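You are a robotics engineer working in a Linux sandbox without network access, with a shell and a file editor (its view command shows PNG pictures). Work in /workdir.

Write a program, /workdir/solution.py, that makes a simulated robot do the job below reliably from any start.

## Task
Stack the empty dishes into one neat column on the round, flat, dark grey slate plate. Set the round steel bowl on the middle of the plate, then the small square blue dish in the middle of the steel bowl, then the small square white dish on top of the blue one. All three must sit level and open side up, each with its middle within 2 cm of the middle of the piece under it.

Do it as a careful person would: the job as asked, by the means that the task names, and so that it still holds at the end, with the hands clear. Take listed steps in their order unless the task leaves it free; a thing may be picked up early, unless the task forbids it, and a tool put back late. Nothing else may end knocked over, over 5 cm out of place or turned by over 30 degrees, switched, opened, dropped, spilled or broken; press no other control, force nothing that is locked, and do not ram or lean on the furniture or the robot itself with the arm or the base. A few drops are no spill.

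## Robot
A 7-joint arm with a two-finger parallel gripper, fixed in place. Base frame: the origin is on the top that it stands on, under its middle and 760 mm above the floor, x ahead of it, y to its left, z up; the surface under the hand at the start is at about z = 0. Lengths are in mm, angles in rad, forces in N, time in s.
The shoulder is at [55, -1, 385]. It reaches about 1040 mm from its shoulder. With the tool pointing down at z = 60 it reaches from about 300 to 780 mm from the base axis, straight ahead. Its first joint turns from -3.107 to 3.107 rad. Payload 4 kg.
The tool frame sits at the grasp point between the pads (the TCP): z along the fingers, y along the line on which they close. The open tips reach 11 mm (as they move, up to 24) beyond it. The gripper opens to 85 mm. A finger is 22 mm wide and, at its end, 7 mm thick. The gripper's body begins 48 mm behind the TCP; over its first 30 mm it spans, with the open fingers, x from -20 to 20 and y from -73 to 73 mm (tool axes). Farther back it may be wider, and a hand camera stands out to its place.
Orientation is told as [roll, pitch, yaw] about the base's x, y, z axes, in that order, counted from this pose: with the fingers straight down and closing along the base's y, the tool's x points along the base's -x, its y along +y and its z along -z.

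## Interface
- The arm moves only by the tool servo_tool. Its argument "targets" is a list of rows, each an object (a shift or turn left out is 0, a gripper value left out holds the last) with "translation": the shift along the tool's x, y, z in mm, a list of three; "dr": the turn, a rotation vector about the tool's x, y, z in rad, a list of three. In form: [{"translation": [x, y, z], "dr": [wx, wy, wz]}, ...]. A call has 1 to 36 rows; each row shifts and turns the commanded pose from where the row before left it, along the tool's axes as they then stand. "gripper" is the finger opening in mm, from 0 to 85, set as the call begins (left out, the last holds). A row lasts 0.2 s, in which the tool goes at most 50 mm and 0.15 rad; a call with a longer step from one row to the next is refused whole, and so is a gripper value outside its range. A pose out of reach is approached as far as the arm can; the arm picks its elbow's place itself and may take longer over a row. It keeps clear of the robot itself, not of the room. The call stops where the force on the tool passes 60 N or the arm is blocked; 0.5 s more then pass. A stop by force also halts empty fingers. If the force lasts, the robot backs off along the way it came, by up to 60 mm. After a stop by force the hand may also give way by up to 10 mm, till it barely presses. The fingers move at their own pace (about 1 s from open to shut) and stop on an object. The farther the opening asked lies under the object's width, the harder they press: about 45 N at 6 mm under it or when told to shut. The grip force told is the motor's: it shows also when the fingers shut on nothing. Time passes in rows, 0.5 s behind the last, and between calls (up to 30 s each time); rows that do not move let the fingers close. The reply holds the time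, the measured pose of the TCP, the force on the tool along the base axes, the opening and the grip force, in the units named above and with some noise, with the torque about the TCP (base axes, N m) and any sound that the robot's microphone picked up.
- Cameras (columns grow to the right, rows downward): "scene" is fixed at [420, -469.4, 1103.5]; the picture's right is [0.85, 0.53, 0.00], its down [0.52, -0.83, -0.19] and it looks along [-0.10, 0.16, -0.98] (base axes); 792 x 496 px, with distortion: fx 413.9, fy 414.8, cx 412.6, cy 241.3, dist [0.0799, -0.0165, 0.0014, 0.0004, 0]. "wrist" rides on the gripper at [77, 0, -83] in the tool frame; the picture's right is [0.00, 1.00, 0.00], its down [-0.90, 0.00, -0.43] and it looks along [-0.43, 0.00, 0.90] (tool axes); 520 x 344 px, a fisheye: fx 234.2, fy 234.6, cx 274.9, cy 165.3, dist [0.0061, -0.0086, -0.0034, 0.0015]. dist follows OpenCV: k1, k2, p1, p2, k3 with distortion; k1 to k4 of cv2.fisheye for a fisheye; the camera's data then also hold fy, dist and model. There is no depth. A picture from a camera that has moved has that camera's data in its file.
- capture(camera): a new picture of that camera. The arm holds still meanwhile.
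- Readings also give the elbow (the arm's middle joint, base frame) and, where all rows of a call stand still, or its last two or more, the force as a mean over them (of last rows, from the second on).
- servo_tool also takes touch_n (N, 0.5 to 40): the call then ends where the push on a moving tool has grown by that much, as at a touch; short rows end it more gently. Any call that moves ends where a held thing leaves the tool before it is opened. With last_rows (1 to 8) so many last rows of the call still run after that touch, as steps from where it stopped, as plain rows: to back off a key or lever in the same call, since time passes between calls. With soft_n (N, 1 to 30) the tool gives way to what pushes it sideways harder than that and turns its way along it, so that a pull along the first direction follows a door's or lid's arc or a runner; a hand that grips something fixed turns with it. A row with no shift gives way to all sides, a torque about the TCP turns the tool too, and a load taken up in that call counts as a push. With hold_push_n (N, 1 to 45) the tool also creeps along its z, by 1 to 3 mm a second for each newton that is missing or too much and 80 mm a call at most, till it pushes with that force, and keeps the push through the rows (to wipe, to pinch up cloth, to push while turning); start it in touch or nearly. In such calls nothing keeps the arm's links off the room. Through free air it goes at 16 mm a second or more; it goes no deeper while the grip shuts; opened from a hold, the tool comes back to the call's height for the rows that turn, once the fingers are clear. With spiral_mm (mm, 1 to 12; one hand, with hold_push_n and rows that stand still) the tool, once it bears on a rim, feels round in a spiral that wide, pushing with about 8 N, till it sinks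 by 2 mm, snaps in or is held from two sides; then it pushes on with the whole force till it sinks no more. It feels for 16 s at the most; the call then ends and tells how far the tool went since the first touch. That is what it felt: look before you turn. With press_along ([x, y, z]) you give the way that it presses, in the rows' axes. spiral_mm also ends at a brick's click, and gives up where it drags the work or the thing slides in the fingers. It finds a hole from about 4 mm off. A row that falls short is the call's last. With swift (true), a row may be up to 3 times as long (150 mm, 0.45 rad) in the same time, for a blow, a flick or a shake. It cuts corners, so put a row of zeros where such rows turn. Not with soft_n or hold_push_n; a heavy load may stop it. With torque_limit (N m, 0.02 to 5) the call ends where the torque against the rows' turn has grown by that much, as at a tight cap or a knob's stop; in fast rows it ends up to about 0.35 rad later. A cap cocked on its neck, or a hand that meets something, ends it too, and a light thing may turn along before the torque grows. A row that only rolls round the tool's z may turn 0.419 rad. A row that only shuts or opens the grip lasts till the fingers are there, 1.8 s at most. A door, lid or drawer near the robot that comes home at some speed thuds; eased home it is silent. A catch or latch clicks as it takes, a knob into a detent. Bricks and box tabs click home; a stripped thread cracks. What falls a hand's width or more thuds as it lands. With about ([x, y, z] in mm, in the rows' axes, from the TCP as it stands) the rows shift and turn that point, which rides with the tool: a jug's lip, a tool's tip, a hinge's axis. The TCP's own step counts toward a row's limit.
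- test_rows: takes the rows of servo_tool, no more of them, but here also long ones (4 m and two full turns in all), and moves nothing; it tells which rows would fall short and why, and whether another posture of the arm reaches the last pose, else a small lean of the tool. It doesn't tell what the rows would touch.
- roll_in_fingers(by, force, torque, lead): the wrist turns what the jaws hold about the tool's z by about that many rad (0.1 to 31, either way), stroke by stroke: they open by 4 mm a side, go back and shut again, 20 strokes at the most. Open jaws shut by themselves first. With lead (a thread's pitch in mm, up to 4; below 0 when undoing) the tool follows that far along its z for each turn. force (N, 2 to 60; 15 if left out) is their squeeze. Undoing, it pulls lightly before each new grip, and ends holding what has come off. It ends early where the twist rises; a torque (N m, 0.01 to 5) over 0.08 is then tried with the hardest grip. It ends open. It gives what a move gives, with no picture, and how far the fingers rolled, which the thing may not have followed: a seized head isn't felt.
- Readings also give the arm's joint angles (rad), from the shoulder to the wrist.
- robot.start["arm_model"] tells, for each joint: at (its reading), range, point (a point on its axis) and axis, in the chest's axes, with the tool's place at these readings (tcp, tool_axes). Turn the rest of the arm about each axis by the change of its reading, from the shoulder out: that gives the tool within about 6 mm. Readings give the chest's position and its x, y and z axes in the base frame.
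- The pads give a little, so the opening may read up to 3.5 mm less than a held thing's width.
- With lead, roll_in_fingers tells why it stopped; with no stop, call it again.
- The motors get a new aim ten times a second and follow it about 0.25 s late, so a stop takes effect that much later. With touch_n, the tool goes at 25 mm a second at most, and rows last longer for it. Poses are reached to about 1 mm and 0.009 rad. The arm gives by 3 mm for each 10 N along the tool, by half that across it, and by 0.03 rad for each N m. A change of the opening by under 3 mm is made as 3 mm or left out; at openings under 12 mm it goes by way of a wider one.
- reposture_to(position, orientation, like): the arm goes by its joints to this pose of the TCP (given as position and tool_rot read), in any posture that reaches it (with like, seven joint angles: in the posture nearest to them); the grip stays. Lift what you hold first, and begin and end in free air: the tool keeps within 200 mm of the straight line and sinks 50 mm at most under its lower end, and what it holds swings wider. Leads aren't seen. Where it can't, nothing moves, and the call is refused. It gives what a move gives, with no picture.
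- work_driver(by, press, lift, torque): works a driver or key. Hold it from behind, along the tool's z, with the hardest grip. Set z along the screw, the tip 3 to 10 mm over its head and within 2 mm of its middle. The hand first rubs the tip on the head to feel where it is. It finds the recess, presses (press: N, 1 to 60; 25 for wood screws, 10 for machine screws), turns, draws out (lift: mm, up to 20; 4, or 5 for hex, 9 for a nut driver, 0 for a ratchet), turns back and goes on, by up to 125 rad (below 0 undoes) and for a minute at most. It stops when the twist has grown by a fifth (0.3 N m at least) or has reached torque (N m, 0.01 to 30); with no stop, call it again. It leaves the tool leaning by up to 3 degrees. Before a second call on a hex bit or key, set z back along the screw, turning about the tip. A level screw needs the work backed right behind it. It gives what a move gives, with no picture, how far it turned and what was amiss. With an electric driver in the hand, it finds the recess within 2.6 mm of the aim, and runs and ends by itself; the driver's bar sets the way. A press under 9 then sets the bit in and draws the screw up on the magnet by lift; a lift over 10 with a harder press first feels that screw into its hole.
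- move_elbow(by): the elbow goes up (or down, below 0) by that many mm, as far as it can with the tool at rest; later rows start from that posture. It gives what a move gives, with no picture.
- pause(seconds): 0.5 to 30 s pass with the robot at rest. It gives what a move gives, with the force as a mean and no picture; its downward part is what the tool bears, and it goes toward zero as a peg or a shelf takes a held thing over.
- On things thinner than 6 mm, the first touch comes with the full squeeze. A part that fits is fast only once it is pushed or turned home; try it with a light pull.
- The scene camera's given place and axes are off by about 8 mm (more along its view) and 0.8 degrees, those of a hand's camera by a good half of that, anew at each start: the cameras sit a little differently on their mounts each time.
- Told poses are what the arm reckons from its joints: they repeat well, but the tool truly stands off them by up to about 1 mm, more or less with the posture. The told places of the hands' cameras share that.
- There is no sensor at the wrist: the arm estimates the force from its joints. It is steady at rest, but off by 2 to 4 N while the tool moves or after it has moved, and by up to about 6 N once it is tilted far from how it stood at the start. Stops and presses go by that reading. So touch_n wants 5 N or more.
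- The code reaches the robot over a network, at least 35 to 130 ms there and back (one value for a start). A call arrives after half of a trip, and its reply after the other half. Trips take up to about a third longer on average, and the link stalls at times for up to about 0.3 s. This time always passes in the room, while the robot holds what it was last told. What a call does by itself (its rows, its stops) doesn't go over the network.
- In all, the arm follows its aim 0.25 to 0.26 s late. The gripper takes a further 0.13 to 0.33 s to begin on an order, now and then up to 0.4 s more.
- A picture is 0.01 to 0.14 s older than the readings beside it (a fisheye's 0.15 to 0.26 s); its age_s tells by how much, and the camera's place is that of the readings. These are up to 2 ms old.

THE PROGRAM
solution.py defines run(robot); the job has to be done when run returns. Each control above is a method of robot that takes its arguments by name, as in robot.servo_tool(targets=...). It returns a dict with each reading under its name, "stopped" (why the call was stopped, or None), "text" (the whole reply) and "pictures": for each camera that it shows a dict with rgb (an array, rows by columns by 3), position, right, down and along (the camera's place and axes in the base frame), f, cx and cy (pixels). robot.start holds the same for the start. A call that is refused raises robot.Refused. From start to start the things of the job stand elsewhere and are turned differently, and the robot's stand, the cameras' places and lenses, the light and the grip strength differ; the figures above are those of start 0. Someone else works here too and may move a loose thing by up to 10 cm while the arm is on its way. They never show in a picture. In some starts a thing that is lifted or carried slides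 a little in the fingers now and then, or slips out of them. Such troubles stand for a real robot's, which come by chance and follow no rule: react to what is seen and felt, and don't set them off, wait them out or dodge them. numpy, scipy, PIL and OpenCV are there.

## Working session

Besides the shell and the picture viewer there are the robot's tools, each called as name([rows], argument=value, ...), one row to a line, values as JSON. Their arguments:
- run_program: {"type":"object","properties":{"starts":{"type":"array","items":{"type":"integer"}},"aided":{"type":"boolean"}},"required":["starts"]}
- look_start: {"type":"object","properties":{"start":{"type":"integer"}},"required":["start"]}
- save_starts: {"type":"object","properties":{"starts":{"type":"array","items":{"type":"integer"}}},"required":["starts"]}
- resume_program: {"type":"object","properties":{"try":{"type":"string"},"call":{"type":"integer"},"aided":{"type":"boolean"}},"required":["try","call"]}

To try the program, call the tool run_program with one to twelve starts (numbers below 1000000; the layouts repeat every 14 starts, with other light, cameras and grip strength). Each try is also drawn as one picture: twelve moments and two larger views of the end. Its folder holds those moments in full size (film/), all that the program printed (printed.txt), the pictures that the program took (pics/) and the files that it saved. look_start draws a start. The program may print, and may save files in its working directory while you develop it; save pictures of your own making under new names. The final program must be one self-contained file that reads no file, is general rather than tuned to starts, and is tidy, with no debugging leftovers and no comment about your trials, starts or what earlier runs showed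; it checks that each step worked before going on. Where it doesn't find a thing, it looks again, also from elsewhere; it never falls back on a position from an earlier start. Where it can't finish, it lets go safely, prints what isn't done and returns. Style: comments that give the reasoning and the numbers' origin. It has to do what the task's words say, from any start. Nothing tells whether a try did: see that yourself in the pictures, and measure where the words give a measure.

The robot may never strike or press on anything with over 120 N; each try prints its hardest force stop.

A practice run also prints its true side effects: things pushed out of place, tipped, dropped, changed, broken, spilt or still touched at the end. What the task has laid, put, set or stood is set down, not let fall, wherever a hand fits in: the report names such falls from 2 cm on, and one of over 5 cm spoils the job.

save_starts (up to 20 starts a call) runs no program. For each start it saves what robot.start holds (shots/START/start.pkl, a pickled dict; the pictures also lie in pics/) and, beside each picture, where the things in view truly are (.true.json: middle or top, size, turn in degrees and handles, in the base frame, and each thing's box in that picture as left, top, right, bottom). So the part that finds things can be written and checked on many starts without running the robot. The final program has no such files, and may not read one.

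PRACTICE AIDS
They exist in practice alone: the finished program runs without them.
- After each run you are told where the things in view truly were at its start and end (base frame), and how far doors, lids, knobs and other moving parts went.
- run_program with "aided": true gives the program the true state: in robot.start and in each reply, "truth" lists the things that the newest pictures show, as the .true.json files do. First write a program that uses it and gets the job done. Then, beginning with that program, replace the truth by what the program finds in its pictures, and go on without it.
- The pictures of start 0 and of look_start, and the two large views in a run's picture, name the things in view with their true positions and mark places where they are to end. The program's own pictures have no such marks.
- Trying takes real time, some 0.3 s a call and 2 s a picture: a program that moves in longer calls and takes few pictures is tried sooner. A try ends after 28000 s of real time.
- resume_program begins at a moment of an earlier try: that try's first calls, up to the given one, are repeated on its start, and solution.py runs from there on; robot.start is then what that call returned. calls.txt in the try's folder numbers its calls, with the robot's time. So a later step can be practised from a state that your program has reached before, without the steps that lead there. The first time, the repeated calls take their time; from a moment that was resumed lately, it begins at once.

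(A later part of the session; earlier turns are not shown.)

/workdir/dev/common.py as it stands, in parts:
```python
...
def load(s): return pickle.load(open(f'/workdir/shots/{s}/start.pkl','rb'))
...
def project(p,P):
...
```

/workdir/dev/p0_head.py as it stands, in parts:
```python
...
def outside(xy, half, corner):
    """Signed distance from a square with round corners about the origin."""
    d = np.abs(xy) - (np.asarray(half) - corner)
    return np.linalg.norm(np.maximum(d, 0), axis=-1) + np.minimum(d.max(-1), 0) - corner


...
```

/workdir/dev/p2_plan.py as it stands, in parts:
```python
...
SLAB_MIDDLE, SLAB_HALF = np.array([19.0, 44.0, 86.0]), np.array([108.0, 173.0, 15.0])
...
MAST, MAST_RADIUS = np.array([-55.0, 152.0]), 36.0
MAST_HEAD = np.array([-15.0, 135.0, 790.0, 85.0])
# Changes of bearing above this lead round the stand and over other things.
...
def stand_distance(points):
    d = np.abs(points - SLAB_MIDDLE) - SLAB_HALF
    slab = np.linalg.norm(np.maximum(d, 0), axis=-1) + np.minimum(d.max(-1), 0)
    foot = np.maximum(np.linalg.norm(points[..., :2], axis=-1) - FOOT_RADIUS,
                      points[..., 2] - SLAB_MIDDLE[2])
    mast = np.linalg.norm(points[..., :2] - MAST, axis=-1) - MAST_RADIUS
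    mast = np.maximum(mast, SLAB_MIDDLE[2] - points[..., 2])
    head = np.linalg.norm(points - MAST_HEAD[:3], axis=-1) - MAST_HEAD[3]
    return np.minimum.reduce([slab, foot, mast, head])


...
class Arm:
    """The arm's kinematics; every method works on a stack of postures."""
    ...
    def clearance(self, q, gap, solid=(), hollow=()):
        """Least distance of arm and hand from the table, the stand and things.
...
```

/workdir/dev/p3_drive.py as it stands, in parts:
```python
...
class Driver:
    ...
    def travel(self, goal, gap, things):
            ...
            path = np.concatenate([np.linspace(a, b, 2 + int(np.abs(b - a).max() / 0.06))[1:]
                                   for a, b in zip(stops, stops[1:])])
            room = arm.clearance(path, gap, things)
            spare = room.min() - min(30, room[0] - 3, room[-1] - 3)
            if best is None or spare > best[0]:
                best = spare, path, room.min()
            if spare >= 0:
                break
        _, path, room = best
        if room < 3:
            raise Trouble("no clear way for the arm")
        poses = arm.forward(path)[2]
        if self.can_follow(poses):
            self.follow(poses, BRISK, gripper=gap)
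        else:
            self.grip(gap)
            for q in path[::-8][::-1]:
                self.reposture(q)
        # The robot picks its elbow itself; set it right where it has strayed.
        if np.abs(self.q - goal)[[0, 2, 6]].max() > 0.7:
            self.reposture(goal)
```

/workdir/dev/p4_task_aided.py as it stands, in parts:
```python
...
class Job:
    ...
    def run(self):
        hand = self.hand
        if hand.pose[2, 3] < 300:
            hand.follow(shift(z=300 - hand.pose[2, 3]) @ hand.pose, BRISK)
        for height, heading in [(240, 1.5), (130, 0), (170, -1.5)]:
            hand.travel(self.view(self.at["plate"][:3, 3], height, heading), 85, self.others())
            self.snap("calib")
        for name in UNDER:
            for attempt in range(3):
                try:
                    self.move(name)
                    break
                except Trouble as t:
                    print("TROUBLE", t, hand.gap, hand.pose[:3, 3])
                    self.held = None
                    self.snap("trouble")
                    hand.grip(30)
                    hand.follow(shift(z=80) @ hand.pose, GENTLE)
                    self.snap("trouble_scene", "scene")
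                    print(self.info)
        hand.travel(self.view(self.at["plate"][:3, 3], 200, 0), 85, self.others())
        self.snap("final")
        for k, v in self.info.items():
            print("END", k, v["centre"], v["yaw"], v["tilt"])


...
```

```bash
cd /workdir/dev; cat > t2.py <<'EOF'
exec(open('p0_head.py').read()+open('p2_plan.py').read())
from common import load
np.set_printoptions(precision=2,suppress=True,linewidth=160)
for s in range(80):
    d=load(s);arm=Arm(d);q=np.array([d['joint angles']])
    c=arm.clearance(q,85)[0]
    if c<120: print(s,d['position'],q,d['elbow'],c)
EOF
python3 t2.py; python3 -c "
from common import *
ims=[]
for s in range(80):
    p=load(s)['pictures']['scene']
    uv=project(p,[[-40,145,780]])[0]
    if 20<uv[0]<770 and 0<uv[1]<480 and (np.array([-40,145,780])-p['position'])@p['along']>50:
        im=np.clip(p['rgb'][:,:,::-1]*1.5,0,255).astype(np.uint8).copy()
        for P,r in [([-15,135,790],85),([-55,152,670],36),([-55,152,400],36),([-55,152,100],36)]:
            u=project(p,P);cv2.circle(im,tuple(u.astype(int)),int(r*p['f']/((P-p['position'])@p['along'])),(0,255,0),1)
        cv2.putText(im,str(s),(10,30),0,1,(0,255,255),2);ims.append(im);print(s,p['position'])
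while len(ims)%2: ims.append(ims[0]*0)
cv2.imwrite('/tmp/a.png',np.vstack([np.hstack(ims[i:i+2]) for i in range(0,min(6,len(ims)),2)]))
"
```

```text
1 [277.8, 375.8, 298.4] [[ 0.93  0.41 -0.16  1.71  0.07  1.02  2.03]] [165.0, 131.9, 770.8] 41.06141122098845
3 [472.3, -84.7, 327.8] [[ 0.5   0.47  1.03  1.73 -0.44  1.19 -2.49]] [236.9, 87.0, 757.0] 114.13371853160393
5 [12.3, 459.5, 287.0] [[ 1.58  0.48 -0.13  1.63  0.07  1.03  1.41]] [63.0, 194.1, 758.1] -37.107451073844615
10 [226.0, 390.3, 228.3] [[ 1.07  0.5  -0.13  1.85  0.09  0.8   1.89]] [160.1, 172.0, 755.2] 42.49990919040863
11 [366.2, 204.6, 229.0] [[ 0.33  0.42 -0.34  2.02  0.2   0.74  2.35]] [222.0, 49.0, 770.0] 109.46926489343528
12 [142.9, 524.0, 244.7] [[ 1.33  0.68 -0.14  1.44  0.1   1.04  1.65]] [128.0, 254.0, 713.9] 60.3109592744307
19 [33.8, 527.8, 219.0] [[ 1.54  0.7  -0.14  1.48  0.11  0.97  1.44]] [74.0, 271.9, 706.1] 34.80106271388016
24 [107.1, 490.6, 230.5] [[ 1.37  0.62 -0.16  1.6   0.12  0.93  1.57]] [112.9, 238.0, 726.9] 36.215821901306725
26 [265.2, 512.1, 219.4] [[ 1.23  0.74  0.07  1.39 -0.05  1.02  1.99]] [162.2, 266.0, 694.9] 78.4844139990852
29 [120.5, 443.9, 291.8] [[ 1.32  0.45 -0.16  1.67  0.08  1.02  1.63]] [110.2, 174.9, 764.1] -6.694909110254514
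33 [127.5, 441.5, 290.6] [[ 1.3   0.45 -0.16  1.68  0.08  1.02  1.65]] [113.0, 174.0, 763.9] -3.348676844570747
34 [343.0, 271.0, 230.8] [[ 0.64  0.44 -0.16  1.95  0.1   0.77  2.28]] [206.0, 101.1, 765.8] 84.491820350779
35 [349.3, 345.5, 255.0] [[ 0.79  0.5  -0.13  1.72  0.08  0.92  2.2 ]] [207.0, 138.9, 754.1] 84.84177075712725
40 [205.6, 502.7, 225.4] [[ 1.2   0.69 -0.15  1.49  0.12  0.98  1.76]] [161.8, 246.1, 711.2] 80.33999591587605
47 [16.6, 543.2, 228.8] [[ 1.62  0.72 -0.05  1.4   0.04  1.02  1.46]] [52.0, 277.0, 702.0] 23.497813300066554
62 [433.2, 327.8, 320.7] [[ 0.6   0.53 -0.19  1.45  0.1   1.18  2.34]] [235.9, 113.9, 750.0] 111.41981823820143
66 [210.5, 472.1, 258.0] [[ 1.17  0.59 -0.14  1.55  0.09  1.    1.8 ]] [156.0, 211.9, 735.0] 55.24156871956461
71 [97.0, 480.5, 264.9] [[ 1.44  0.55 -0.08  1.6   0.05  0.99  1.61]] [94.1, 214.9, 745.0] 3.138525941529906
74 [283.8, 326.7, 314.7] [[ 0.88  0.31 -0.12  1.8   0.04  1.03  2.13]] [146.0, 95.0, 786.1] 26.00354070167498
75 [108.9, 433.6, 313.3] [[ 1.41  0.39 -0.07  1.68  0.03  1.07  1.66]] [92.1, 158.2, 773.0] -29.776803963406394
4 [ 163.   509.  1443.1]
18 [ -51.9  402.7 1110. ]
```

View /tmp/a.png

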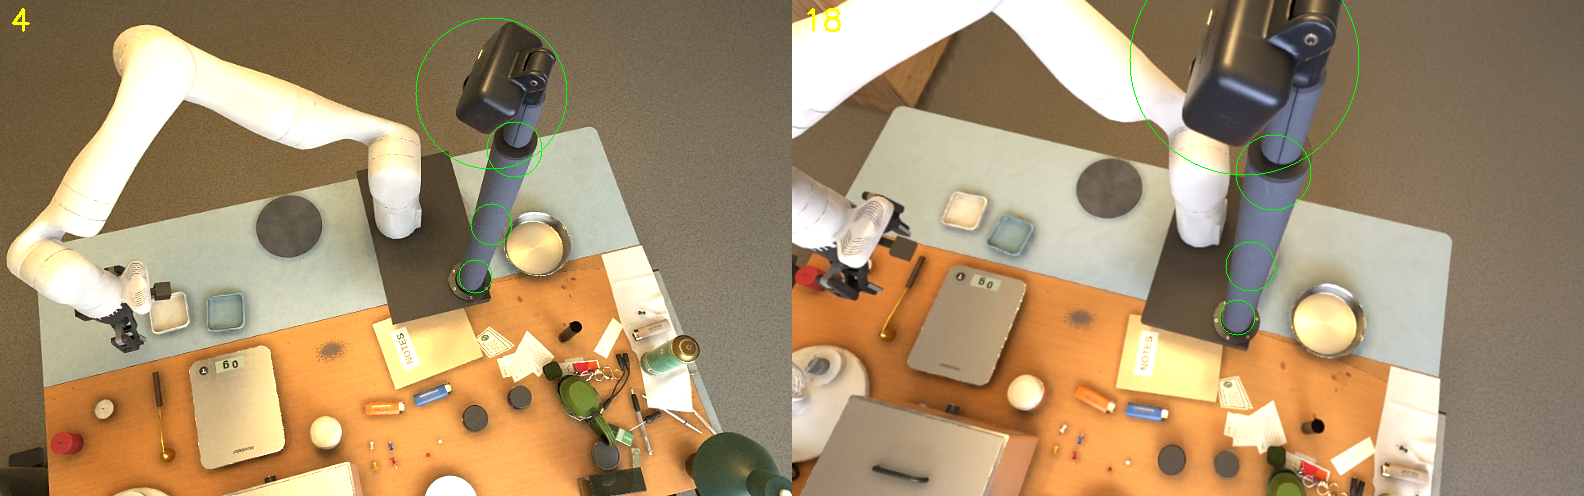

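```bash
cd /workdir/dev; python3 - <<'EOF'
s=open('p2_plan.py').read()
s=s.replace("MAST_HEAD = np.array([-15.0, 135.0, 790.0, 85.0])","HEAD_MIDDLE, HEAD_HALF = np.array([-32.0, 140.0, 795.0]), np.array([36.0, 55.0, 48.0])")
s=s.replace("""    d = np.abs(points - SLAB_MIDDLE) - SLAB_HALF
    slab = np.linalg.norm(np.maximum(d, 0), axis=-1) + np.minimum(d.max(-1), 0)
""","""    slab, head = outside(points - SLAB_MIDDLE, SLAB_HALF, 0), outside(points - HEAD_MIDDLE, HEAD_HALF, 0)
""")
s=s.replace("""    head = np.linalg.norm(points - MAST_HEAD[:3], axis=-1) - MAST_HEAD[3]
""","")
open('p2_plan.py','w').write(s)
s=open('p3_drive.py').read()
s=s.replace("""        _, path, room = best
        if room < 3:""","""        spare, path, room = best
        if room < 3 and spare < -10:""")
s=s.replace("""        if np.abs(self.q - goal)[[0, 2, 6]].max() > 0.7:
""","""        if np.abs(self.q - goal)[[0, 2, 6]].max() > 0.7:
            print("   reposture", self.q, goal)
""")
open('p3_drive.py','w').write(s)
s=open('p4_task_aided.py').read()
s=s.replace("[(240, 1.5), (130, 0), (170, -1.5)]","[(240, 1.2 * np.sign(hand.q[6])), (130, 0), (170, -1.2 * np.sign(hand.q[6]))]")
open('p4_task_aided.py','w').write(s)
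EOF
cat p0_head.py p2_plan.py p3_drive.py p4_task_aided.py > ../solution.py
python3 sim.py 5 6 7 8 9 10 11 12 13 2>&1 | grep -v -E "^  (gap|lifted|over|after|down|in)|END"
```

```text
===== 5
   reposture [ 1.34  0.67  0.84  2.04 -0.74  0.76 -0.47] [ 0.77  0.55 -0.    2.02  0.    0.57 -1.2 ]
reposture [ 1.34  0.67  0.84  2.04 -0.74  0.76 -0.47] [ 0.77  0.55 -0.    2.02  0.    0.57 -1.2 ]
  pick bowl cost 2.62 [345.  30.] 1 [ 0.83  1.18  0.    0.96  0.03  0.38 -0.71]
  carry cost 0.97 [-0.4   1.29 -0.87  1.96  0.75  0.32  0.44] z 36.0
  pick blue cost 1.87 [180.   0.] -1 [ 1.28  0.64 -0.    1.99  0.    0.52 -0.55]
   reposture [ 0.8   0.79 -0.73  1.97  0.81  0.71 -1.3 ] [ 1.28  0.64 -0.    1.99  0.    0.52 -0.55]
reposture [ 0.8   0.79 -0.73  1.97  0.81  0.71 -1.3 ] [ 1.28  0.64 -0.    1.99  0.    0.52 -0.55]
  carry cost 1.50 [ 0.88  0.86  0.05  1.98 -0.12  0.3  -0.52] z 70.0
  pick white cost 2.38 [180. -20.] 1 [ 0.35  0.67 -0.    2.06 -0.01  0.76 -0.02]
  carry cost 0.93 [ 0.57  0.92 -0.01  1.76 -0.16  0.79 -0.23] z 70.0
time 89.60000000000055 cpu 4.919224262237549
===== 6
   reposture [ 0.56  0.92  0.87  1.51 -0.77  1.07 -0.62] [ 0.08  0.78  0.    1.49 -0.    0.87 -1.2 ]
reposture [ 0.56  0.92  0.87  1.51 -0.77  1.07 -0.62] [ 0.08  0.78  0.    1.49 -0.    0.87 -1.2 ]
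  pick bowl cost 0.78 [225.   0.] 1 [-0.13  1.14 -0.05  0.87 -0.14  0.8  -1.07]
  carry cost 0.36 [-0.48  0.99 -0.4   1.93  0.05  0.09 -0.51] z 36.0
  pick blue cost 2.02 [270. -10.] -1 [-0.28  0.65 -0.04  1.99 -0.08  0.66 -0.38]
  carry cost 1.48 [-0.04  1.14 -0.27  1.21  0.19  0.97 -0.65] z 70.0
  pick white cost 1.57 [ 90. -10.] -1 [ 0.07  0.64 -0.08  2.03 -0.14  0.6  -0.7 ]
  carry cost 0.99 [-0.04  1.11 -0.27  1.21  0.18  0.99 -0.65] z 70.0
time 80.90000000000043 cpu 4.1626667976379395
===== 7
  pick bowl cost 0.70 [240.   0.] -1 [0.39 0.93 0.1  1.35 0.38 0.79 0.03]
  carry cost 0.37 [ 0.7   0.96  0.32  1.92  0.06  0.51 -0.69] z 36.0
  pick blue cost 6.45 [180. -30.] 1 [0.77 0.71 0.14 2.22 0.25 0.69 0.28]
  carry cost 2.85 [0.26 1.03 0.03 1.65 0.35 0.92 0.37] z 70.0
  pick white cost 5.36 [  0. -30.] -1 [-2.54  0.76  0.1   2.02  0.17  0.85  0.27]
   reposture [-2.04  0.93  0.86  2.04 -0.47  0.94  0.97] [-2.54  0.76  0.1   2.02  0.17  0.85  0.27]
reposture [-2.04  0.93  0.86  2.04 -0.47  0.94  0.97] [-2.54  0.76  0.1   2.02  0.17  0.85  0.27]
  carry cost 1.67 [ 0.06  1.04 -0.49  1.79  0.75  1.06 -0.15] z 125.0
time 100.7000000000007 cpu 3.444976806640625
===== 8
   reposture [-1.23  0.97 -0.79  1.41  0.73  1.07  0.68] [-0.83  0.81  0.    1.43 -0.    0.9   1.2 ]
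reposture [-1.23  0.97 -0.79  1.41  0.73  1.07  0.68] [-0.83  0.81  0.    1.43 -0.    0.9   1.2 ]
  pick bowl cost 0.67 [45.  0.] -1 [-0.61  1.06  0.06  1.05  0.22  0.74  0.82]
  carry cost 0.33 [-0.3   0.96  0.38  1.94 -0.    0.07  0.57] z 36.0
  pick blue cost 2.03 [ 90. -10.] 1 [-1.31  0.65  0.04  2.    0.09  0.66  0.39]
  carry cost 1.48 [-0.72  1.15  0.27  1.15 -0.19  1.02  0.61] z 70.0
  pick white cost 2.32 [  0. -10.] -1 [-0.84  0.58 -0.07  2.2  -0.06  0.53 -0.35]
  carry cost 1.38 [-0.6   1.06  0.26  1.31 -0.19  0.96  0.52] z 70.0
time 81.90000000000046 cpu 3.7806918621063232
===== 9
  pick bowl cost 0.74 [330.   0.] -1 [-0.68  1.1   0.04  0.96  0.16  0.75  1.06]
  carry cost 0.33 [-0.27  0.97  0.38  1.9   0.17  0.16  0.24] z 36.0
  pick blue cost 2.12 [180. -10.] -1 [-1.18  0.62 -0.08  2.07 -0.12  0.59 -0.59]
  carry cost 1.51 [-0.66  1.12  0.26  1.21 -0.32  1.02 -0.04] z 70.0
  pick white cost 2.23 [180. -10.] -1 [-0.67  0.58 -0.1   2.2  -0.09  0.51 -0.53]
  carry cost 1.27 [-0.66  1.1   0.26  1.21 -0.31  1.04 -0.05] z 70.0
time 81.00000000000045 cpu 3.693819999694824
===== 10
   reposture [ 1.45  0.76  0.73  1.78 -0.65  0.86 -0.62] [ 0.99  0.67 -0.    1.76  0.    0.72 -1.2 ]
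reposture [ 1.45  0.76  0.73  1.78 -0.65  0.86 -0.62] [ 0.99  0.67 -0.    1.76  0.    0.72 -1.2 ]
  pick bowl cost 1.23 [60.  0.] 1 [ 0.78  1.14 -0.02  0.85 -0.03  0.78 -1.45]
  carry cost 0.64 [ 0.26  1.09 -0.55  1.7   0.26  0.56  0.09] z 36.0
  pick blue cost 2.98 [  0. -20.] -1 [ 0.03  0.66 -0.09  2.09 -0.21  0.69 -0.41]
  carry cost 1.50 [ 0.72  1.1  -0.27  1.38 -0.02  0.92 -0.81] z 70.0
  pick white cost 1.35 [0. 0.] 1 [ 0.58  0.62 -0.    2.03  0.    0.49  0.25]
  carry cost 1.11 [ 0.9   0.85 -0.04  1.9   0.09  0.4  -0.96] z 70.0
time 84.30000000000048 cpu 2.503824234008789
===== 11
  pick bowl cost 2.94 [195.  40.] 1 [ 0.85  1.2   0.15  1.06  0.21  0.13 -0.97]
  carry cost 0.46 [ 0.71  1.13 -0.07  1.7  -0.3  -0.48 -0.32] z 36.0
  pick blue cost 1.98 [ 0. 10.] -1 [ 0.86  0.66 -0.06  1.96 -0.05  0.36  0.36]
  carry cost 1.42 [ 0.81  1.27 -0.06  0.83  0.04  0.88  0.11] z 70.0
  pick white cost 1.85 [270.   0.] 1 [ 1.05  0.58 -0.    2.13  0.    0.42 -0.29]
  carry cost 1.37 [ 0.88  1.32  0.38  0.65 -0.39  1.21 -1.25] z 70.0
time 84.30000000000051 cpu 3.00445556640625
===== 12
  pick bowl cost 0.66 [90.  0.] -1 [0.97 1.11 0.05 0.93 0.21 0.81 0.86]
  carry cost 0.32 [ 1.19  0.96  0.29  1.9  -0.07  0.02  0.95] z 36.0
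  pick blue cost 1.79 [90.  0.] -1 [ 0.87  0.65 -0.    1.95  0.    0.54 -0.37]
  carry cost 1.63 [ 1.08  1.1   0.39  1.32 -0.48  0.82  0.48] z 70.0
  pick white cost 2.51 [270. -20.] -1 [ 0.09  0.67 -0.09  2.07 -0.21  0.71 -0.41]
   reposture [ 0.61  0.75  0.65  2.09 -0.74  0.93  0.16] [ 0.09  0.67 -0.09  2.07 -0.21  0.71 -0.41]
reposture [ 0.61  0.75  0.65  2.09 -0.74  0.93  0.16] [ 0.09  0.67 -0.09  2.07 -0.21  0.71 -0.41]
  carry cost 1.04 [ 0.65  1.23 -0.03  0.91 -0.32  1.15 -1.05] z 70.0
time 87.90000000000053 cpu 2.031162977218628
===== 13
  pick bowl cost 0.86 [180. -10.] 1 [-0.29  0.72  0.    1.92  0.    0.9   1.16]
  carry cost 0.31 [-0.31  1.14 -0.09  1.26 -0.03  1.13  0.89] z 36.0
  pick blue cost 1.79 [270.   0.] 1 [ 0.1   1.02 -0.    1.06  0.    1.06 -0.31]
  carry cost 1.48 [-0.12  0.87  0.07  1.94 -0.17  0.34  0.12] z 70.0
  pick white cost 3.12 [180.  20.] 1 [ 0.09  1.12  0.05  0.91  0.21  0.83 -0.74]
  carry cost 1.65 [ 0.66  0.99  0.7   1.96 -0.52  0.52 -1.49] z 70.0
time 87.20000000000051 cpu 2.361438274383545
```

run_program(starts=[0,4,7,11], aided=true)

```text
start 0: the program crashed; ended at 73 s after 52 calls; force stops 0; side effects: none; picture: runs/010_start0/film.png
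truly, at the start (base frame, mm): steel parts dish middle [600.0, -588.0, 21.0], turned 37.0 degrees; slate candle plate middle [354.0, -383.0, 3.0], turned 124.0 degrees; nozzle dish middle [115.0, -231.0, 7.0], turned 19.0 degrees; parts dish top [600.0, -588.0, 14.0], turned 37.0 degrees; pin dish middle [202.0, -93.0, 7.0], turned -125.0 degrees; dial middle [7.0, -559.0, 48.0], turned to 0.0 degrees (shut 0.0, open 355.0); pocket lighter middle [110.0, -633.0, 7.0], turned -147.0 degrees; kitchen timer middle [7.0, -559.0, 17.0], turned 135.0 degrees; push pin middle [30.0, -650.0, 4.0], turned 135.0 degrees; kraft notebook middle [278.0, -636.0, 4.0], turned 52.0 degrees; pocket lighter middle [186.0, -704.0, 7.0], turned -129.0 degrees; push pin middle [55.0, -680.0, 4.0], turned 135.0 degrees; push pin middle [1.0, -678.0, 4.0], turned 135.0 degrees; push pin middle [29.0, -706.0, 4.0], turned 135.0 degrees; bath lid middle [-168.0, -606.0, 196.0], turned 135.0 degrees; kitchen scale middle [-42.0, -368.0, 9.0], turned 135.0 degrees
truly, at the end (base frame, mm): steel parts dish middle [355.0, -384.0, 27.0], turned 5.0 degrees; slate candle plate middle [354.0, -383.0, 3.0], turned 124.0 degrees; nozzle dish middle [207.0, -223.0, 7.0], turned 19.0 degrees; parts dish top [355.0, -384.0, 20.0], turned 5.0 degrees; pin dish middle [202.0, -93.0, 7.0], turned -125.0 degrees; kraft notebook middle [278.0, -636.0, 4.0], turned 52.0 degrees; gift voucher middle [344.0, -756.0, 1.0], its own corners [[371.0, -735.0, 2.0], [332.0, -720.0, 1.0], [315.0, -769.0, 1.0], [358.0, -800.0, 1.0]], 100% lying open; gift voucher middle [349.0, -758.0, 0.0], its own corners [[375.0, -736.0, 1.0], [335.0, -722.0, 1.0], [320.0, -772.0, 0.0], [368.0, -803.0, 1.0]], 100% lying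 open; pocket lighter middle [186.0, -704.0, 7.0], turned -129.0 degrees; parking ticket middle [326.0, -818.0, 1.0], its own corners [[359.0, -823.0, 2.0], [322.0, -783.0, 1.0], [294.0, -814.0, 1.0], [328.0, -852.0, 2.0]], 100% lying open; till receipt middle [339.0, -833.0, 1.0], its own corners [[378.0, -833.0, 3.0], [333.0, -793.0, 0.0], [298.0, -840.0, 0.0], [345.0, -867.0, 2.0]], 100% lying open; torch tail cap middle [437.0, -885.0, 112.0], turned 45.0 degrees; till receipt middle [372.0, -847.0, 0.0], its own corners [[410.0, -810.0, 0.0], [351.0, -811.0, 0.0], [335.0, -878.0, 0.0], [391.0, -887.0, 1.0]], 100% lying open; pocket lighter middle [110.0, -633.0, 7.0], turned -147.0 degrees; pocket torch middle [437.0, -885.0, 52.0], turned 45.0 degrees; can cap middle [187.0, -803.0, 18.0], turned 135.0 degrees
truly, parts that move: dial turns from 0 (shut) to 355 (open) degrees: 0 at the start, 0 to 0 on the way, 0 at the end; kitchen scale tare button slides from 0 (shut) to 2 (open) mm: -0 at the start, -0 to -0 on the way, -0 at the end; ring box lid turns from 0 (shut) to 100 (open) degrees: -0 at the start, -0 to -0 on the way, -0 at the end; torch button slides from 0 (shut) to 2 (open) mm: -0 at the start, -0 to -0 on the way, -0 at the end; ultrasonic bath timer knob turns from 0 (shut) to 270 (open) degrees: 0 at the start, 0 to 0 on the way, 0 at the end; desk fan speed dial turns from 0 (shut) to 120 (open) degrees: 0 at the start, 0 to 0 on the way, 0 at the end
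, -588.0, 33.0], 'size': [150.0, 146.0, 42.0], 'yaw': 34.0, 'tilt': 0, 'foot_top_z': [12.0, 54.0]} expected [ 599.47 -587.54   11.79]
  carry cost 0.38 [-0.22  0.98  0.47  1.95 -0.08  0.23  0.16] z 36.0
  over 3.2 [-0.2   0.91  0.48  1.96 -0.05  0.29  0.15] {'name': 'steel parts dish', 'centre': [351.0, -383.0, 52.0], 'size': [150.0, 146.0, 42.0], 'yaw': 4.0, 'tilt': 4, 'foot_top_z': [24.0, 79.0]} expected [ 354.6  -382.55   34.66]
  down 5.799133849448886 3.2
  after {'name': 'steel parts dish', 'centre': [355.0, -384.0, 27.0], 'size': [150.0, 146.0, 42.0], 'yaw': 5.0, 'tilt': 0, 'foot_top_z': [6.0, 48.0]}
  pick blue cost 2.85 [180. -20.] 1 [-1.39  0.67  0.02  2.05  0.06  0.77  0.11]
  in 0.6814290961915587 [-1.06  0.99  0.49  2.17 -0.72  0.53  0.89]
  gap 0.0
  lifted 0.0 {'name': 'nozzle dish', 'centre': [207.0, -223.0, 7.0], 'size': [80.0, 80.0, 14.0], 'yaw': 19.0, 'tilt': 0, 'foot_top_z': [0.0, 14.0]} expected [ 115.4  -231.31   12.26]
  carry cost 1.74 [-0.64  1.17  0.52  1.24 -0.35  1.14  0.69] z 70.0
  over 0.0 [-0.62  1.09  0.55  1.25 -0.33  1.22  0.69] {'name': 'nozzle dish', 'centre': [207.0, -223.0, 7.0], 'size': [80.0, 80.0, 14.0], 'yaw': 19.0, 'tilt': 0, 'foot_top_z': [0.0, 14.0]} expected [ 355.22 -382.93   70.36]
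TROUBLE the arm fell short of a pose 0.0 [ 435.8 -519.2  101.4]
Traceback (most recent call last):
  File "solution.py", line 616, in run
    self.move(name)
    ~~~~~~~~~^^^^^^
  File "solution.py", line 596, in move
    hand.follow(np.array([shift(z=over[-1, 2, 3] - seat[2, 3]) @ tool, shift(z=14) @ tool]), (15, 0.05))
    ~~~~~~~~~~~^^^^^^^^^^^^^^^^^^^^^^^^^^^^^^^^^^^^^^^^^^^^^^^^^^^^^^^^^^^^^^^^^^^^^^^^^^^^^^^^^^^^^^^^^
  File "solution.py", line 375, in follow
    raise Trouble("the arm fell short of a pose")
<run_path>.Trouble: the arm fell short of a pose

During handling of the above exception, another exception occurred:

Traceback (most recent call last):
  File "solution.py", line 634, in run
    Job(robot).run()
    ~~~~~~~~~~~~~~^^
  File "solution.py", line 623, in run
    hand.follow(shift(z=80) @ hand.pose, GENTLE)
    ~~~~~~~~~~~^^^^^^^^^^^^^^^^^^^^^^^^^^^^^^^^^
  File "solution.py", line 375, in follow
    raise Trouble("the arm fell short of a pose")
<run_path>.Trouble: the arm fell short of a pose

start 4: the program ran to its end; ended at 162 s after 108 calls; force stops 0; side effects: none; picture: runs/010_start4/film.png
truly, at the start (base frame, mm): steel parts dish middle [-233.0, 108.0, 21.0], turned 56.0 degrees; slate candle plate middle [296.0, -78.0, 3.0], turned 79.0 degrees; nozzle dish middle [465.0, 89.0, 7.0], turned 82.0 degrees; parts dish top [-233.0, 108.0, 14.0], turned 56.0 degrees; pin dish middle [582.0, 60.0, 7.0], turned 92.0 degrees; kitchen scale tare button middle [525.0, 204.0, 19.0], slid to -0.0 (shut 0.0, open 2.0); candle snuffer middle [623.0, 272.0, 15.0], turned -88.0 degrees; tealight middle [730.0, 230.0, 11.0], turned 0.0 degrees; kitchen scale middle [470.0, 290.0, 9.0], turned 0.0 degrees; votive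 candle middle [800.0, 280.0, 29.0], turned 0.0 degrees; desk fan vanes middle [695.0, 464.0, 265.0], turned to 0.0 degrees (shut 0.0, open 180.0); desk fan speed dial middle [691.0, 435.0, 47.0], turned to 0.0 degrees (shut 0.0, open 120.0); ultrasonic bath power button middle [485.0, 457.0, 26.0], slid to -0.0 (shut 0.0, open 2.0); ultrasonic bath timer knob middle [424.0, 451.0, 32.0], turned to 0.0 degrees (shut 0.0, open 270.0); desk fan middle [701.0, 505.0, 200.0], turned -8.0 degrees; dial middle [300.0, 390.0, 48.0], turned to 0.0 degrees (shut 0.0, open 355.0)
truly, at the end (base frame, mm): steel parts dish middle [296.0, -78.0, 27.0], turned -121.0 degrees; slate candle plate middle [296.0, -78.0, 3.0], turned 79.0 degrees; nozzle dish middle [295.0, -78.0, 27.0], turned 37.0 degrees; parts dish top [296.0, -78.0, 20.0], turned -121.0 degrees; pin dish middle [295.0, -78.0, 41.0], turned 37.0 degrees; kitchen scale tare button middle [525.0, 204.0, 19.0], slid to -0.0 (shut 0.0, open 2.0); kitchen scale middle [470.0, 290.0, 9.0], turned 0.0 degrees
truly, parts that move: kitchen scale tare button slides from 0 (shut) to 2 (open) mm: -0 at the start, -0 to -0 on the way, -0 at the end; desk fan vanes turns from 0 (shut) to 180 (open) degrees: 0 at the start, 0 to 0 on the way, 0 at the end; desk fan speed dial turns from 0 (shut) to 120 (open) degrees: 0 at the start, 0 to 0 on the way, 0 at the end; ultrasonic bath power button slides from 0 (shut) to 2 (open) mm: -0 at the start, -0 to -0 on the way, -0 at the end; ultrasonic bath timer knob turns from 0 (shut) to 270 (open) degrees: 0 at the start, 0 to 0 on the way, 0 at the end; dial turns from 0 (shut) to 355 (open) degrees: 0 at the start, 0 to 0 on the way, 0 at the end; torch button slides from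 0 (shut) to 2 (open) mm: -0 at the start, -0 to -0 on the way, -0 at the end; spark wheel turns from 0 (shut) to 360 (open) degrees: 0 at the start, 0 to 0 on the way, 0 at the end
46.0, 42.0], 'yaw': 119.0, 'tilt': 2, 'foot_top_z': [12.0, 60.0]} expected [-244.06   25.8    13.06]
  carry cost 1.02 [-0.21  0.97 -0.35  1.99  0.64  0.72 -1.44] z 125.0
  over 2.7 [-0.33  0.71 -0.52  1.99  0.49  0.99 -1.31] {'name': 'steel parts dish', 'centre': [292.0, -77.0, 141.0], 'size': [150.0, 146.0, 42.0], 'yaw': -121.0, 'tilt': 1, 'foot_top_z': [119.0, 163.0]} expected [295.11 -77.41 125.28]
  down 5.456692339972241 2.7
   MOVED bowl [299.46 -78.65   6.  ] [296. -78.   6.] 0
  after {'name': 'steel parts dish', 'centre': [296.0, -78.0, 27.0], 'size': [150.0, 146.0, 42.0], 'yaw': -121.0, 'tilt': 0, 'foot_top_z': [6.0, 48.0]}
  pick blue cost 3.05 [  0. -10.] -1 [ 0.22  0.78 -0.02  1.66 -0.07  0.87 -0.32]
   reposture [-0.2   0.94 -0.75  1.64  0.61  1.   -0.9 ] [ 0.22  0.78 -0.02  1.66 -0.07  0.87 -0.32]
  in 0.5915110261219739 [ 0.23  0.98 -0.02  1.73 -0.08  0.6  -0.31]
  gap 4.0
  lifted 4.0 {'name': 'nozzle dish', 'centre': [464.0, 90.0, 19.0], 'size': [80.0, 80.0, 14.0], 'yaw': 82.0, 'tilt': 0, 'foot_top_z': [12.0, 26.0]} expected [465.02  89.15  11.75]
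  carry cost 2.51 [-0.36  0.83 -0.05  2.29 -0.36  0.18 -0.24] z 70.0
  over 4.0 [-0.31  0.66  0.02  2.3  -0.33  0.34 -0.28] {'name': 'nozzle dish', 'centre': [297.0, -77.0, 68.0], 'size': [80.0, 80.0, 14.0], 'yaw': 37.0, 'tilt': 7, 'foot_top_z': [55.0, 82.0]} expected [295.66 -77.48  70.35]
  down 6.157172000499719 4.0
  after {'name': 'nozzle dish', 'centre': [295.0, -78.0, 27.0], 'size': [80.0, 80.0, 14.0], 'yaw': 37.0, 'tilt': 0, 'foot_top_z': [20.0, 34.0]}
  pick white cost 2.55 [  0. -10.] -1 [ 0.16  0.97 -0.    1.21 -0.02  1.14 -0.12]
  in 0.28027839660275944 [ 0.15  1.11 -0.03  1.29  0.02  0.91 -0.15]
  gap 4.0
  lifted 4.0 {'name': 'pin dish', 'centre': [582.0, 61.0, 18.0], 'size': [80.0, 80.0, 14.0], 'yaw': 92.0, 'tilt': 1, 'foot_top_z': [11.0, 26.0]} expected [582.02  60.66  11.68]
  carry cost 1.99 [-0.35  0.78 -0.04  2.3  -0.34  0.22 -0.26] z 70.0
  over 4.0 [-0.32  0.67  0.01  2.29 -0.33  0.34 -0.28] {'name': 'pin dish', 'centre': [294.0, -77.0, 77.0], 'size': [80.0, 80.0, 14.0], 'yaw': 37.0, 'tilt': 1, 'foot_top_z': [69.0, 84.0]} expected [294.86 -77.84  69.96]
  down -0.027015060485820364 4.0
  after {'name': 'pin dish', 'centre': [295.0, -78.0, 41.0], 'size': [80.0, 80.0, 14.0], 'yaw': 37.0, 'tilt': 0, 'foot_top_z': [34.0, 48.0]}
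END bowl [296.0, -78.0, 27.0] -121.0 0
END plate [296.0, -78.0, 3.0] 79.0 0
END blue [295.0, -78.0, 27.0] 37.0 0
END white [295.0, -78.0, 41.0] 37.0 0

start 7: the program ran to its end; ended at 112 s after 79 calls; force stops 0; side effects: none; picture: runs/010_start7/film.png
truly, at the start (base frame, mm): steel parts dish middle [733.0, 14.0, 21.0], turned -114.0 degrees; slate candle plate middle [413.0, 18.0, 3.0], turned -165.0 degrees; nozzle dish middle [203.0, 27.0, 7.0], turned 156.0 degrees; parts dish top [733.0, 14.0, 14.0], turned -114.0 degrees; pin dish middle [-183.0, -6.0, 7.0], turned -37.0 degrees; torch tail cap middle [635.0, -317.0, 112.0], turned 90.0 degrees; pocket torch middle [635.0, -317.0, 52.0], turned 90.0 degrees; gift voucher middle [483.0, -289.0, 0.0], its own corners [[486.0, -255.0, 1.0], [447.0, -274.0, 1.0], [472.0, -320.0, 0.0], [528.0, -308.0, 1.0]], 100% lying open; gift voucher middle [478.0, -291.0, 1.0], its own corners [[482.0, -258.0, 2.0], [444.0, -274.0, 1.0], [467.0, -321.0, 1.0], [519.0, -312.0, 1.0]], 100% lying open; kraft notebook middle [346.0, -253.0, 4.0], turned 97.0 degrees; till receipt middle [561.0, -336.0, 0.0], its own corners [[563.0, -283.0, 0.0], [521.0, -325.0, 0.0], [558.0, -384.0, 0.0], [604.0, -351.0, 1.0]], 100% lying open; till receipt middle [529.0, -350.0, 1.0], its own corners [[556.0, -321.0, 3.0], [497.0, -325.0, 0.0], [505.0, -384.0, 0.0], [557.0, -369.0, 2.0]], 100% lying open; parking ticket middle [509.0, -348.0, 1.0], its own corners [[536.0, -328.0, 2.0], [481.0, -327.0, 1.0], [483.0, -368.0, 1.0], [535.0, -371.0, 2.0]], 100% lying open; ring box lid middle [587.0, -379.0, 16.0], turned to -0.0 degrees (shut 0.0, open 100.0); velvet ring box middle [587.0, -379.0, 6.0],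 turned 100.0 degrees; paper tab middle [642.0, -371.0, 0.0], its own corners [[662.0, -365.0, 0.0], [622.0, -362.0, 0.0], [622.0, -377.0, 0.0], [661.0, -381.0, 0.0]], 100% lying open
truly, at the end (base frame, mm): steel parts dish middle [413.0, 18.0, 27.0], turned -162.0 degrees; slate candle plate middle [413.0, 18.0, 3.0], turned -165.0 degrees; nozzle dish middle [414.0, 18.0, 27.0], turned 141.0 degrees; parts dish top [413.0, 18.0, 20.0], turned -162.0 degrees; pin dish middle [414.0, 18.0, 41.0], turned 141.0 degrees; kraft notebook middle [346.0, -253.0, 4.0], turned 97.0 degrees; gift voucher middle [483.0, -289.0, 0.0], its own corners [[486.0, -255.0, 1.0], [447.0, -274.0, 1.0], [472.0, -320.0, 0.0], [528.0, -308.0, 1.0]], 100% lying open; gift voucher middle [478.0, -291.0, 1.0], its own corners [[482.0, -258.0, 2.0], [444.0, -274.0, 1.0], [467.0, -321.0, 1.0], [519.0, -312.0, 1.0]], 100% lying open; torch tail cap middle [635.0, -317.0, 112.0], turned 90.0 degrees; parking ticket middle [509.0, -348.0, 1.0], its own corners [[536.0, -328.0, 2.0], [481.0, -327.0, 1.0], [483.0, -368.0, 1.0], [535.0, -371.0, 2.0]], 100% lying open; pocket torch middle [635.0, -317.0, 52.0], turned 90.0 degrees; till receipt middle [561.0, -336.0, 0.0], its own corners [[563.0, -283.0, 0.0], [521.0, -325.0, 0.0], [558.0, -384.0, 0.0], [604.0, -351.0, 1.0]], 100% lying open; till receipt middle [529.0, -350.0, 1.0], its own corners [[556.0, -321.0, 3.0], [497.0, -325.0, 0.0], [505.0, -384.0, 0.0], [557.0, -369.0, 2.0]], 100% lying open; pocket lighter middle [330.0, -367.0, 7.0], turned -84.0 degrees
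truly, parts that move: ring box lid turns from 0 (shut) to 100 (open) degrees: -0 at the start, -0 to -0 on the way, -0 at the end; spark wheel turns from 0 (shut) to 360 (open) degrees: 0 at the start, 0 to 0 on the way, 0 at the end; spark wheel turns from 0 (shut) to 360 (open) degrees: 0 at the start, 0 to 0 on the way, 0 at the end; spark wheel turns from 0 (shut) to 360 (open) degrees: 0 at the start, 0 to 0 on the way, 0 at the end; kitchen scale tare button slides from 0 (shut) to 2 (open) mm: -0 at the start, -0 to -0 on the way, -0 at the end; dial turns from 0 (shut) to 355 (open) degrees: 0 at the start, 0 to 0 on the way, 0 at the end; torch button slides from 0 (shut) to 2 (open) mm: -0 at the start, -0 to -0 on the way, -0 at the end; ultrasonic bath timer knob turns from 0 (shut) to 270 (open) degrees: 0 at the start, 0 to 0 on the way, 0 at the end
name': 'steel parts dish', 'centre': [730.0, 13.0, 33.0], 'size': [150.0, 146.0, 42.0], 'yaw': -118.0, 'tilt': 0, 'foot_top_z': [12.0, 55.0]} expected [733.29  14.18  12.16]
  carry cost 0.37 [ 0.68  0.95  0.3   1.92  0.11  0.51 -0.73] z 36.0
  over 3.5 [ 0.69  0.89  0.31  1.93  0.12  0.57 -0.72] {'name': 'steel parts dish', 'centre': [409.0, 20.0, 56.0], 'size': [150.0, 146.0, 42.0], 'yaw': -162.0, 'tilt': 0, 'foot_top_z': [35.0, 78.0]} expected [412.82  17.95  35.84]
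  down 6.107258951986475 2.9
  after {'name': 'steel parts dish', 'centre': [413.0, 18.0, 27.0], 'size': [150.0, 146.0, 42.0], 'yaw': -162.0, 'tilt': 0, 'foot_top_z': [6.0, 48.0]}
  pick blue cost 6.45 [180. -30.] 1 [0.77 0.71 0.14 2.22 0.25 0.69 0.28]
  in 0.598639893541453 [ 0.67  1.01  0.12  2.33  0.59  0.3  -0.04]
  gap 4.1
  lifted 4.1 {'name': 'nozzle dish', 'centre': [204.0, 28.0, 19.0], 'size': [80.0, 80.0, 14.0], 'yaw': 156.0, 'tilt': 1, 'foot_top_z': [12.0, 27.0]} expected [203.47  27.54  12.14]
  carry cost 2.80 [0.25 1.03 0.01 1.65 0.38 0.93 0.35] z 70.0
  over 4.1 [ 0.23  0.93 -0.01  1.66  0.37  1.02  0.38] {'name': 'nozzle dish', 'centre': [414.0, 18.0, 77.0], 'size': [80.0, 80.0, 14.0], 'yaw': 141.0, 'tilt': 0, 'foot_top_z': [70.0, 84.0]} expected [413.02  17.56  69.68]
  down 0.22347211337259765 4.1
  after {'name': 'nozzle dish', 'centre': [414.0, 18.0, 27.0], 'size': [80.0, 80.0, 14.0], 'yaw': 141.0, 'tilt': 0, 'foot_top_z': [20.0, 34.0]}
  pick white cost 5.29 [  0. -30.] -1 [-2.54  0.76  0.1   2.02  0.17  0.85  0.27]
   reposture [-2.05  0.92  0.83  2.04 -0.44  0.94  0.94] [-2.54  0.76  0.1   2.02  0.17  0.85  0.27]
  in 0.79947302683126 [-2.56  0.99  0.16  2.15  0.18  0.48  0.28]
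  gap 4.1
  lifted 4.1 {'name': 'pin dish', 'centre': [-182.0, -5.0, 19.0], 'size': [80.0, 80.0, 14.0], 'yaw': -37.0, 'tilt': 1, 'foot_top_z': [11.0, 26.0]} expected [-182.43   -5.93   11.47]
  carry cost 1.71 [ 0.03  1.06 -0.54  1.79  0.79  1.09 -0.18] z 125.0
  over 4.1 [-0.05  0.9  -0.68  1.79  0.71  1.27 -0.12] {'name': 'pin dish', 'centre': [413.0, 17.0, 130.0], 'size': [80.0, 80.0, 14.0], 'yaw': 141.0, 'tilt': 2, 'foot_top_z': [121.0, 139.0]} expected [413.57  17.99 125.13]
  down 1.217147628405666 4.1
  after {'name': 'pin dish', 'centre': [414.0, 18.0, 41.0], 'size': [80.0, 80.0, 14.0], 'yaw': 141.0, 'tilt': 0, 'foot_top_z': [34.0, 48.0]}
END bowl [413.0, 18.0, 27.0] -162.0 0
END plate [413.0, 18.0, 3.0] -165.0 0
END blue [414.0, 18.0, 27.0] 141.0 0
END white [414.0, 18.0, 41.0] 141.0 0

start 11: the program ran to its end; ended at 129 s after 98 calls; force stops 0; side effects: none; picture: runs/010_start11/film.png
truly, at the start (base frame, mm): steel parts dish middle [742.0, 690.0, 21.0], turned 87.0 degrees; slate candle plate middle [576.0, 525.0, 3.0], turned -79.0 degrees; nozzle dish middle [378.0, 386.0, 7.0], turned 160.0 degrees; parts dish top [742.0, 690.0, 14.0], turned 87.0 degrees; pin dish middle [211.0, 342.0, 7.0], turned 44.0 degrees; kitchen scale tare button middle [268.0, -20.0, 19.0], slid to -0.0 (shut 0.0, open 2.0); kitchen scale middle [368.0, -42.0, 9.0], turned -135.0 degrees; dial middle [559.0, 7.0, 48.0], turned to 0.0 degrees (shut 0.0, open 355.0); kitchen timer middle [559.0, 7.0, 17.0], turned -135.0 degrees; pocket lighter middle [633.0, 110.0, 7.0], turned -57.0 degrees; kraft notebook middle [636.0, 278.0, 4.0], turned 142.0 degrees; push pin middle [650.0, 30.0, 4.0], turned -135.0 degrees; pocket lighter middle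 [704.0, 186.0, 7.0], turned -39.0 degrees; ultrasonic bath timer knob middle [514.0, -123.0, 32.0], turned to 0.0 degrees (shut 0.0, open 270.0); push pin middle [680.0, 55.0, 4.0], turned -135.0 degrees; candle snuffer middle [247.0, -138.0, 15.0], turned 137.0 degrees
truly, at the end (base frame, mm): steel parts dish middle [575.0, 525.0, 27.0], turned 87.0 degrees; slate candle plate middle [576.0, 526.0, 3.0], turned -79.0 degrees; nozzle dish middle [576.0, 525.0, 27.0], turned 145.0 degrees; parts dish top [575.0, 525.0, 20.0], turned 87.0 degrees; pin dish middle [577.0, 525.0, 41.0], turned -35.0 degrees; kraft notebook middle [636.0, 278.0, 4.0], turned 142.0 degrees; gift voucher middle [758.0, 349.0, 0.0], its own corners [[736.0, 376.0, 1.0], [722.0, 335.0, 1.0], [772.0, 320.0, 0.0], [803.0, 368.0, 1.0]], 100% lying open; gift voucher middle [756.0, 344.0, 1.0], its own corners [[735.0, 371.0, 2.0], [720.0, 333.0, 1.0], [769.0, 315.0, 1.0], [800.0, 358.0, 1.0]], 100% lying open; torch button middle [876.0, 446.0, 93.0], slid to -0.0 (shut 0.0, open 2.0); torch tail cap middle [885.0, 437.0, 112.0], turned 135.0 degrees; parking ticket middle [818.0, 326.0, 1.0], its own corners [[823.0, 359.0, 2.0], [783.0, 322.0, 1.0], [814.0, 294.0, 1.0], [852.0, 328.0, 2.0]], 100% lying open; pocket torch middle [885.0, 437.0, 52.0], turned 135.0 degrees; till receipt middle [847.0, 372.0, 0.0], its own corners [[810.0, 411.0, 0.0], [811.0, 351.0, 0.0], [878.0, 335.0, 0.0], [887.0, 391.0, 1.0]], 100% lying open; till receipt middle [833.0, 339.0, 1.0], its own corners [[833.0, 379.0, 3.0], [793.0, 334.0, 0.0], [840.0, 298.0, 0.0], [867.0, 345.0, 2.0]], 100% lying open; pocket lighter middle [704.0, 186.0, 7.0], turned -39.0 degrees; ring box lid middle [896.0, 359.0, 16.0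], turned to -0.0 degrees (shut 0.0, open 100.0)
truly, parts that move: kitchen scale tare button slides from 0 (shut) to 2 (open) mm: -0 at the start, -0 to -0 on the way, -0 at the end; dial turns from 0 (shut) to 355 (open) degrees: 0 at the start, 0 to 0 on the way, 0 at the end; ultrasonic bath timer knob turns from 0 (shut) to 270 (open) degrees: 0 at the start, 0 to 0 on the way, 0 at the end; ring box lid turns from 0 (shut) to 100 (open) degrees: -0 at the start, -0 to -0 on the way, -0 at the end; spark wheel turns from 0 (shut) to 360 (open) degrees: 0 at the start, 0 to 0 on the way, 0 at the end; torch button slides from 0 (shut) to 2 (open) mm: -0 at the start, -0 to -0 on the way, -0 at the end; gas lever slides from 0 (shut) to 3 (open) mm: -0 at the start, -0 to -0 on the way, -0 at the end
n 1.3608547938127828 [ 0.88  1.54  0.5   0.53 -0.53  0.37 -0.57]
  gap 4.1
  lifted 5.1 {'name': 'steel parts dish', 'centre': [733.0, 682.0, 25.0], 'size': [150.0, 146.0, 42.0], 'yaw': 87.0, 'tilt': 2, 'foot_top_z': [1.0, 48.0]} expected [735.79 681.37  12.54]
  carry cost 0.37 [ 0.73  1.13 -0.06  1.7  -0.32 -0.48 -0.33] z 36.0
  over 3.7 [ 0.73  1.06 -0.06  1.72 -0.36 -0.43 -0.28] {'name': 'steel parts dish', 'centre': [574.0, 527.0, 51.0], 'size': [150.0, 146.0, 42.0], 'yaw': 87.0, 'tilt': 0, 'foot_top_z': [30.0, 72.0]} expected [575.19 525.58  35.34]
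  down 5.136500376093174 3.7
  after {'name': 'steel parts dish', 'centre': [575.0, 525.0, 27.0], 'size': [150.0, 146.0, 42.0], 'yaw': 87.0, 'tilt': 0, 'foot_top_z': [6.0, 48.0]}
  pick blue cost 1.98 [ 0. 10.] -1 [ 0.86  0.66 -0.06  1.96 -0.05  0.36  0.36]
  in 0.4911428465442521 [ 0.86  0.94 -0.08  1.9   0.11  0.14  0.21]
  gap 4.1
  lifted 4.1 {'name': 'nozzle dish', 'centre': [378.0, 386.0, 19.0], 'size': [80.0, 80.0, 14.0], 'yaw': 160.0, 'tilt': 1, 'foot_top_z': [11.0, 27.0]} expected [378.02 386.24  12.16]
  carry cost 1.42 [ 0.82  1.26 -0.04  0.83  0.02  0.87  0.12] z 70.0
  over 4.1 [ 0.82  1.18 -0.05  0.84  0.03  0.94  0.12] {'name': 'nozzle dish', 'centre': [575.0, 525.0, 73.0], 'size': [80.0, 80.0, 14.0], 'yaw': 145.0, 'tilt': 3, 'foot_top_z': [64.0, 82.0]} expected [574.6  525.11  71.14]
  down 4.283815836579608 4.1
  after {'name': 'nozzle dish', 'centre': [576.0, 525.0, 27.0], 'size': [80.0, 80.0, 14.0], 'yaw': 145.0, 'tilt': 0, 'foot_top_z': [20.0, 34.0]}
  pick white cost 1.80 [270.   0.] 1 [ 1.05  0.58 -0.    2.13  0.    0.42 -0.29]
  in 0.27312332209153556 [ 1.05  0.88 -0.    2.14 -0.    0.12 -0.28]
  gap 4.1
  lifted 4.1 {'name': 'pin dish', 'centre': [211.0, 342.0, 20.0], 'size': [80.0, 80.0, 14.0], 'yaw': 44.0, 'tilt': 0, 'foot_top_z': [12.0, 27.0]} expected [210.7  341.73  12.2 ]
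  carry cost 1.30 [ 0.88  1.32  0.37  0.65 -0.38  1.21 -1.26] z 70.0
  over 4.1 [ 0.88  1.26  0.36  0.66 -0.36  1.25 -1.26] {'name': 'pin dish', 'centre': [576.0, 526.0, 79.0], 'size': [80.0, 80.0, 14.0], 'yaw': -35.0, 'tilt': 0, 'foot_top_z': [71.0, 86.0]} expected [575.89 525.86  71.37]
  down -0.16062197736745176 4.1
  after {'name': 'pin dish', 'centre': [577.0, 525.0, 41.0], 'size': [80.0, 80.0, 14.0], 'yaw': -35.0, 'tilt': 0, 'foot_top_z': [34.0, 48.0]}
END bowl [575.0, 525.0, 27.0] 87.0 0
END plate [576.0, 526.0, 3.0] -79.0 0
END blue [576.0, 525.0, 27.0] 145.0 0
END white [577.0, 525.0, 41.0] -35.0 0
```

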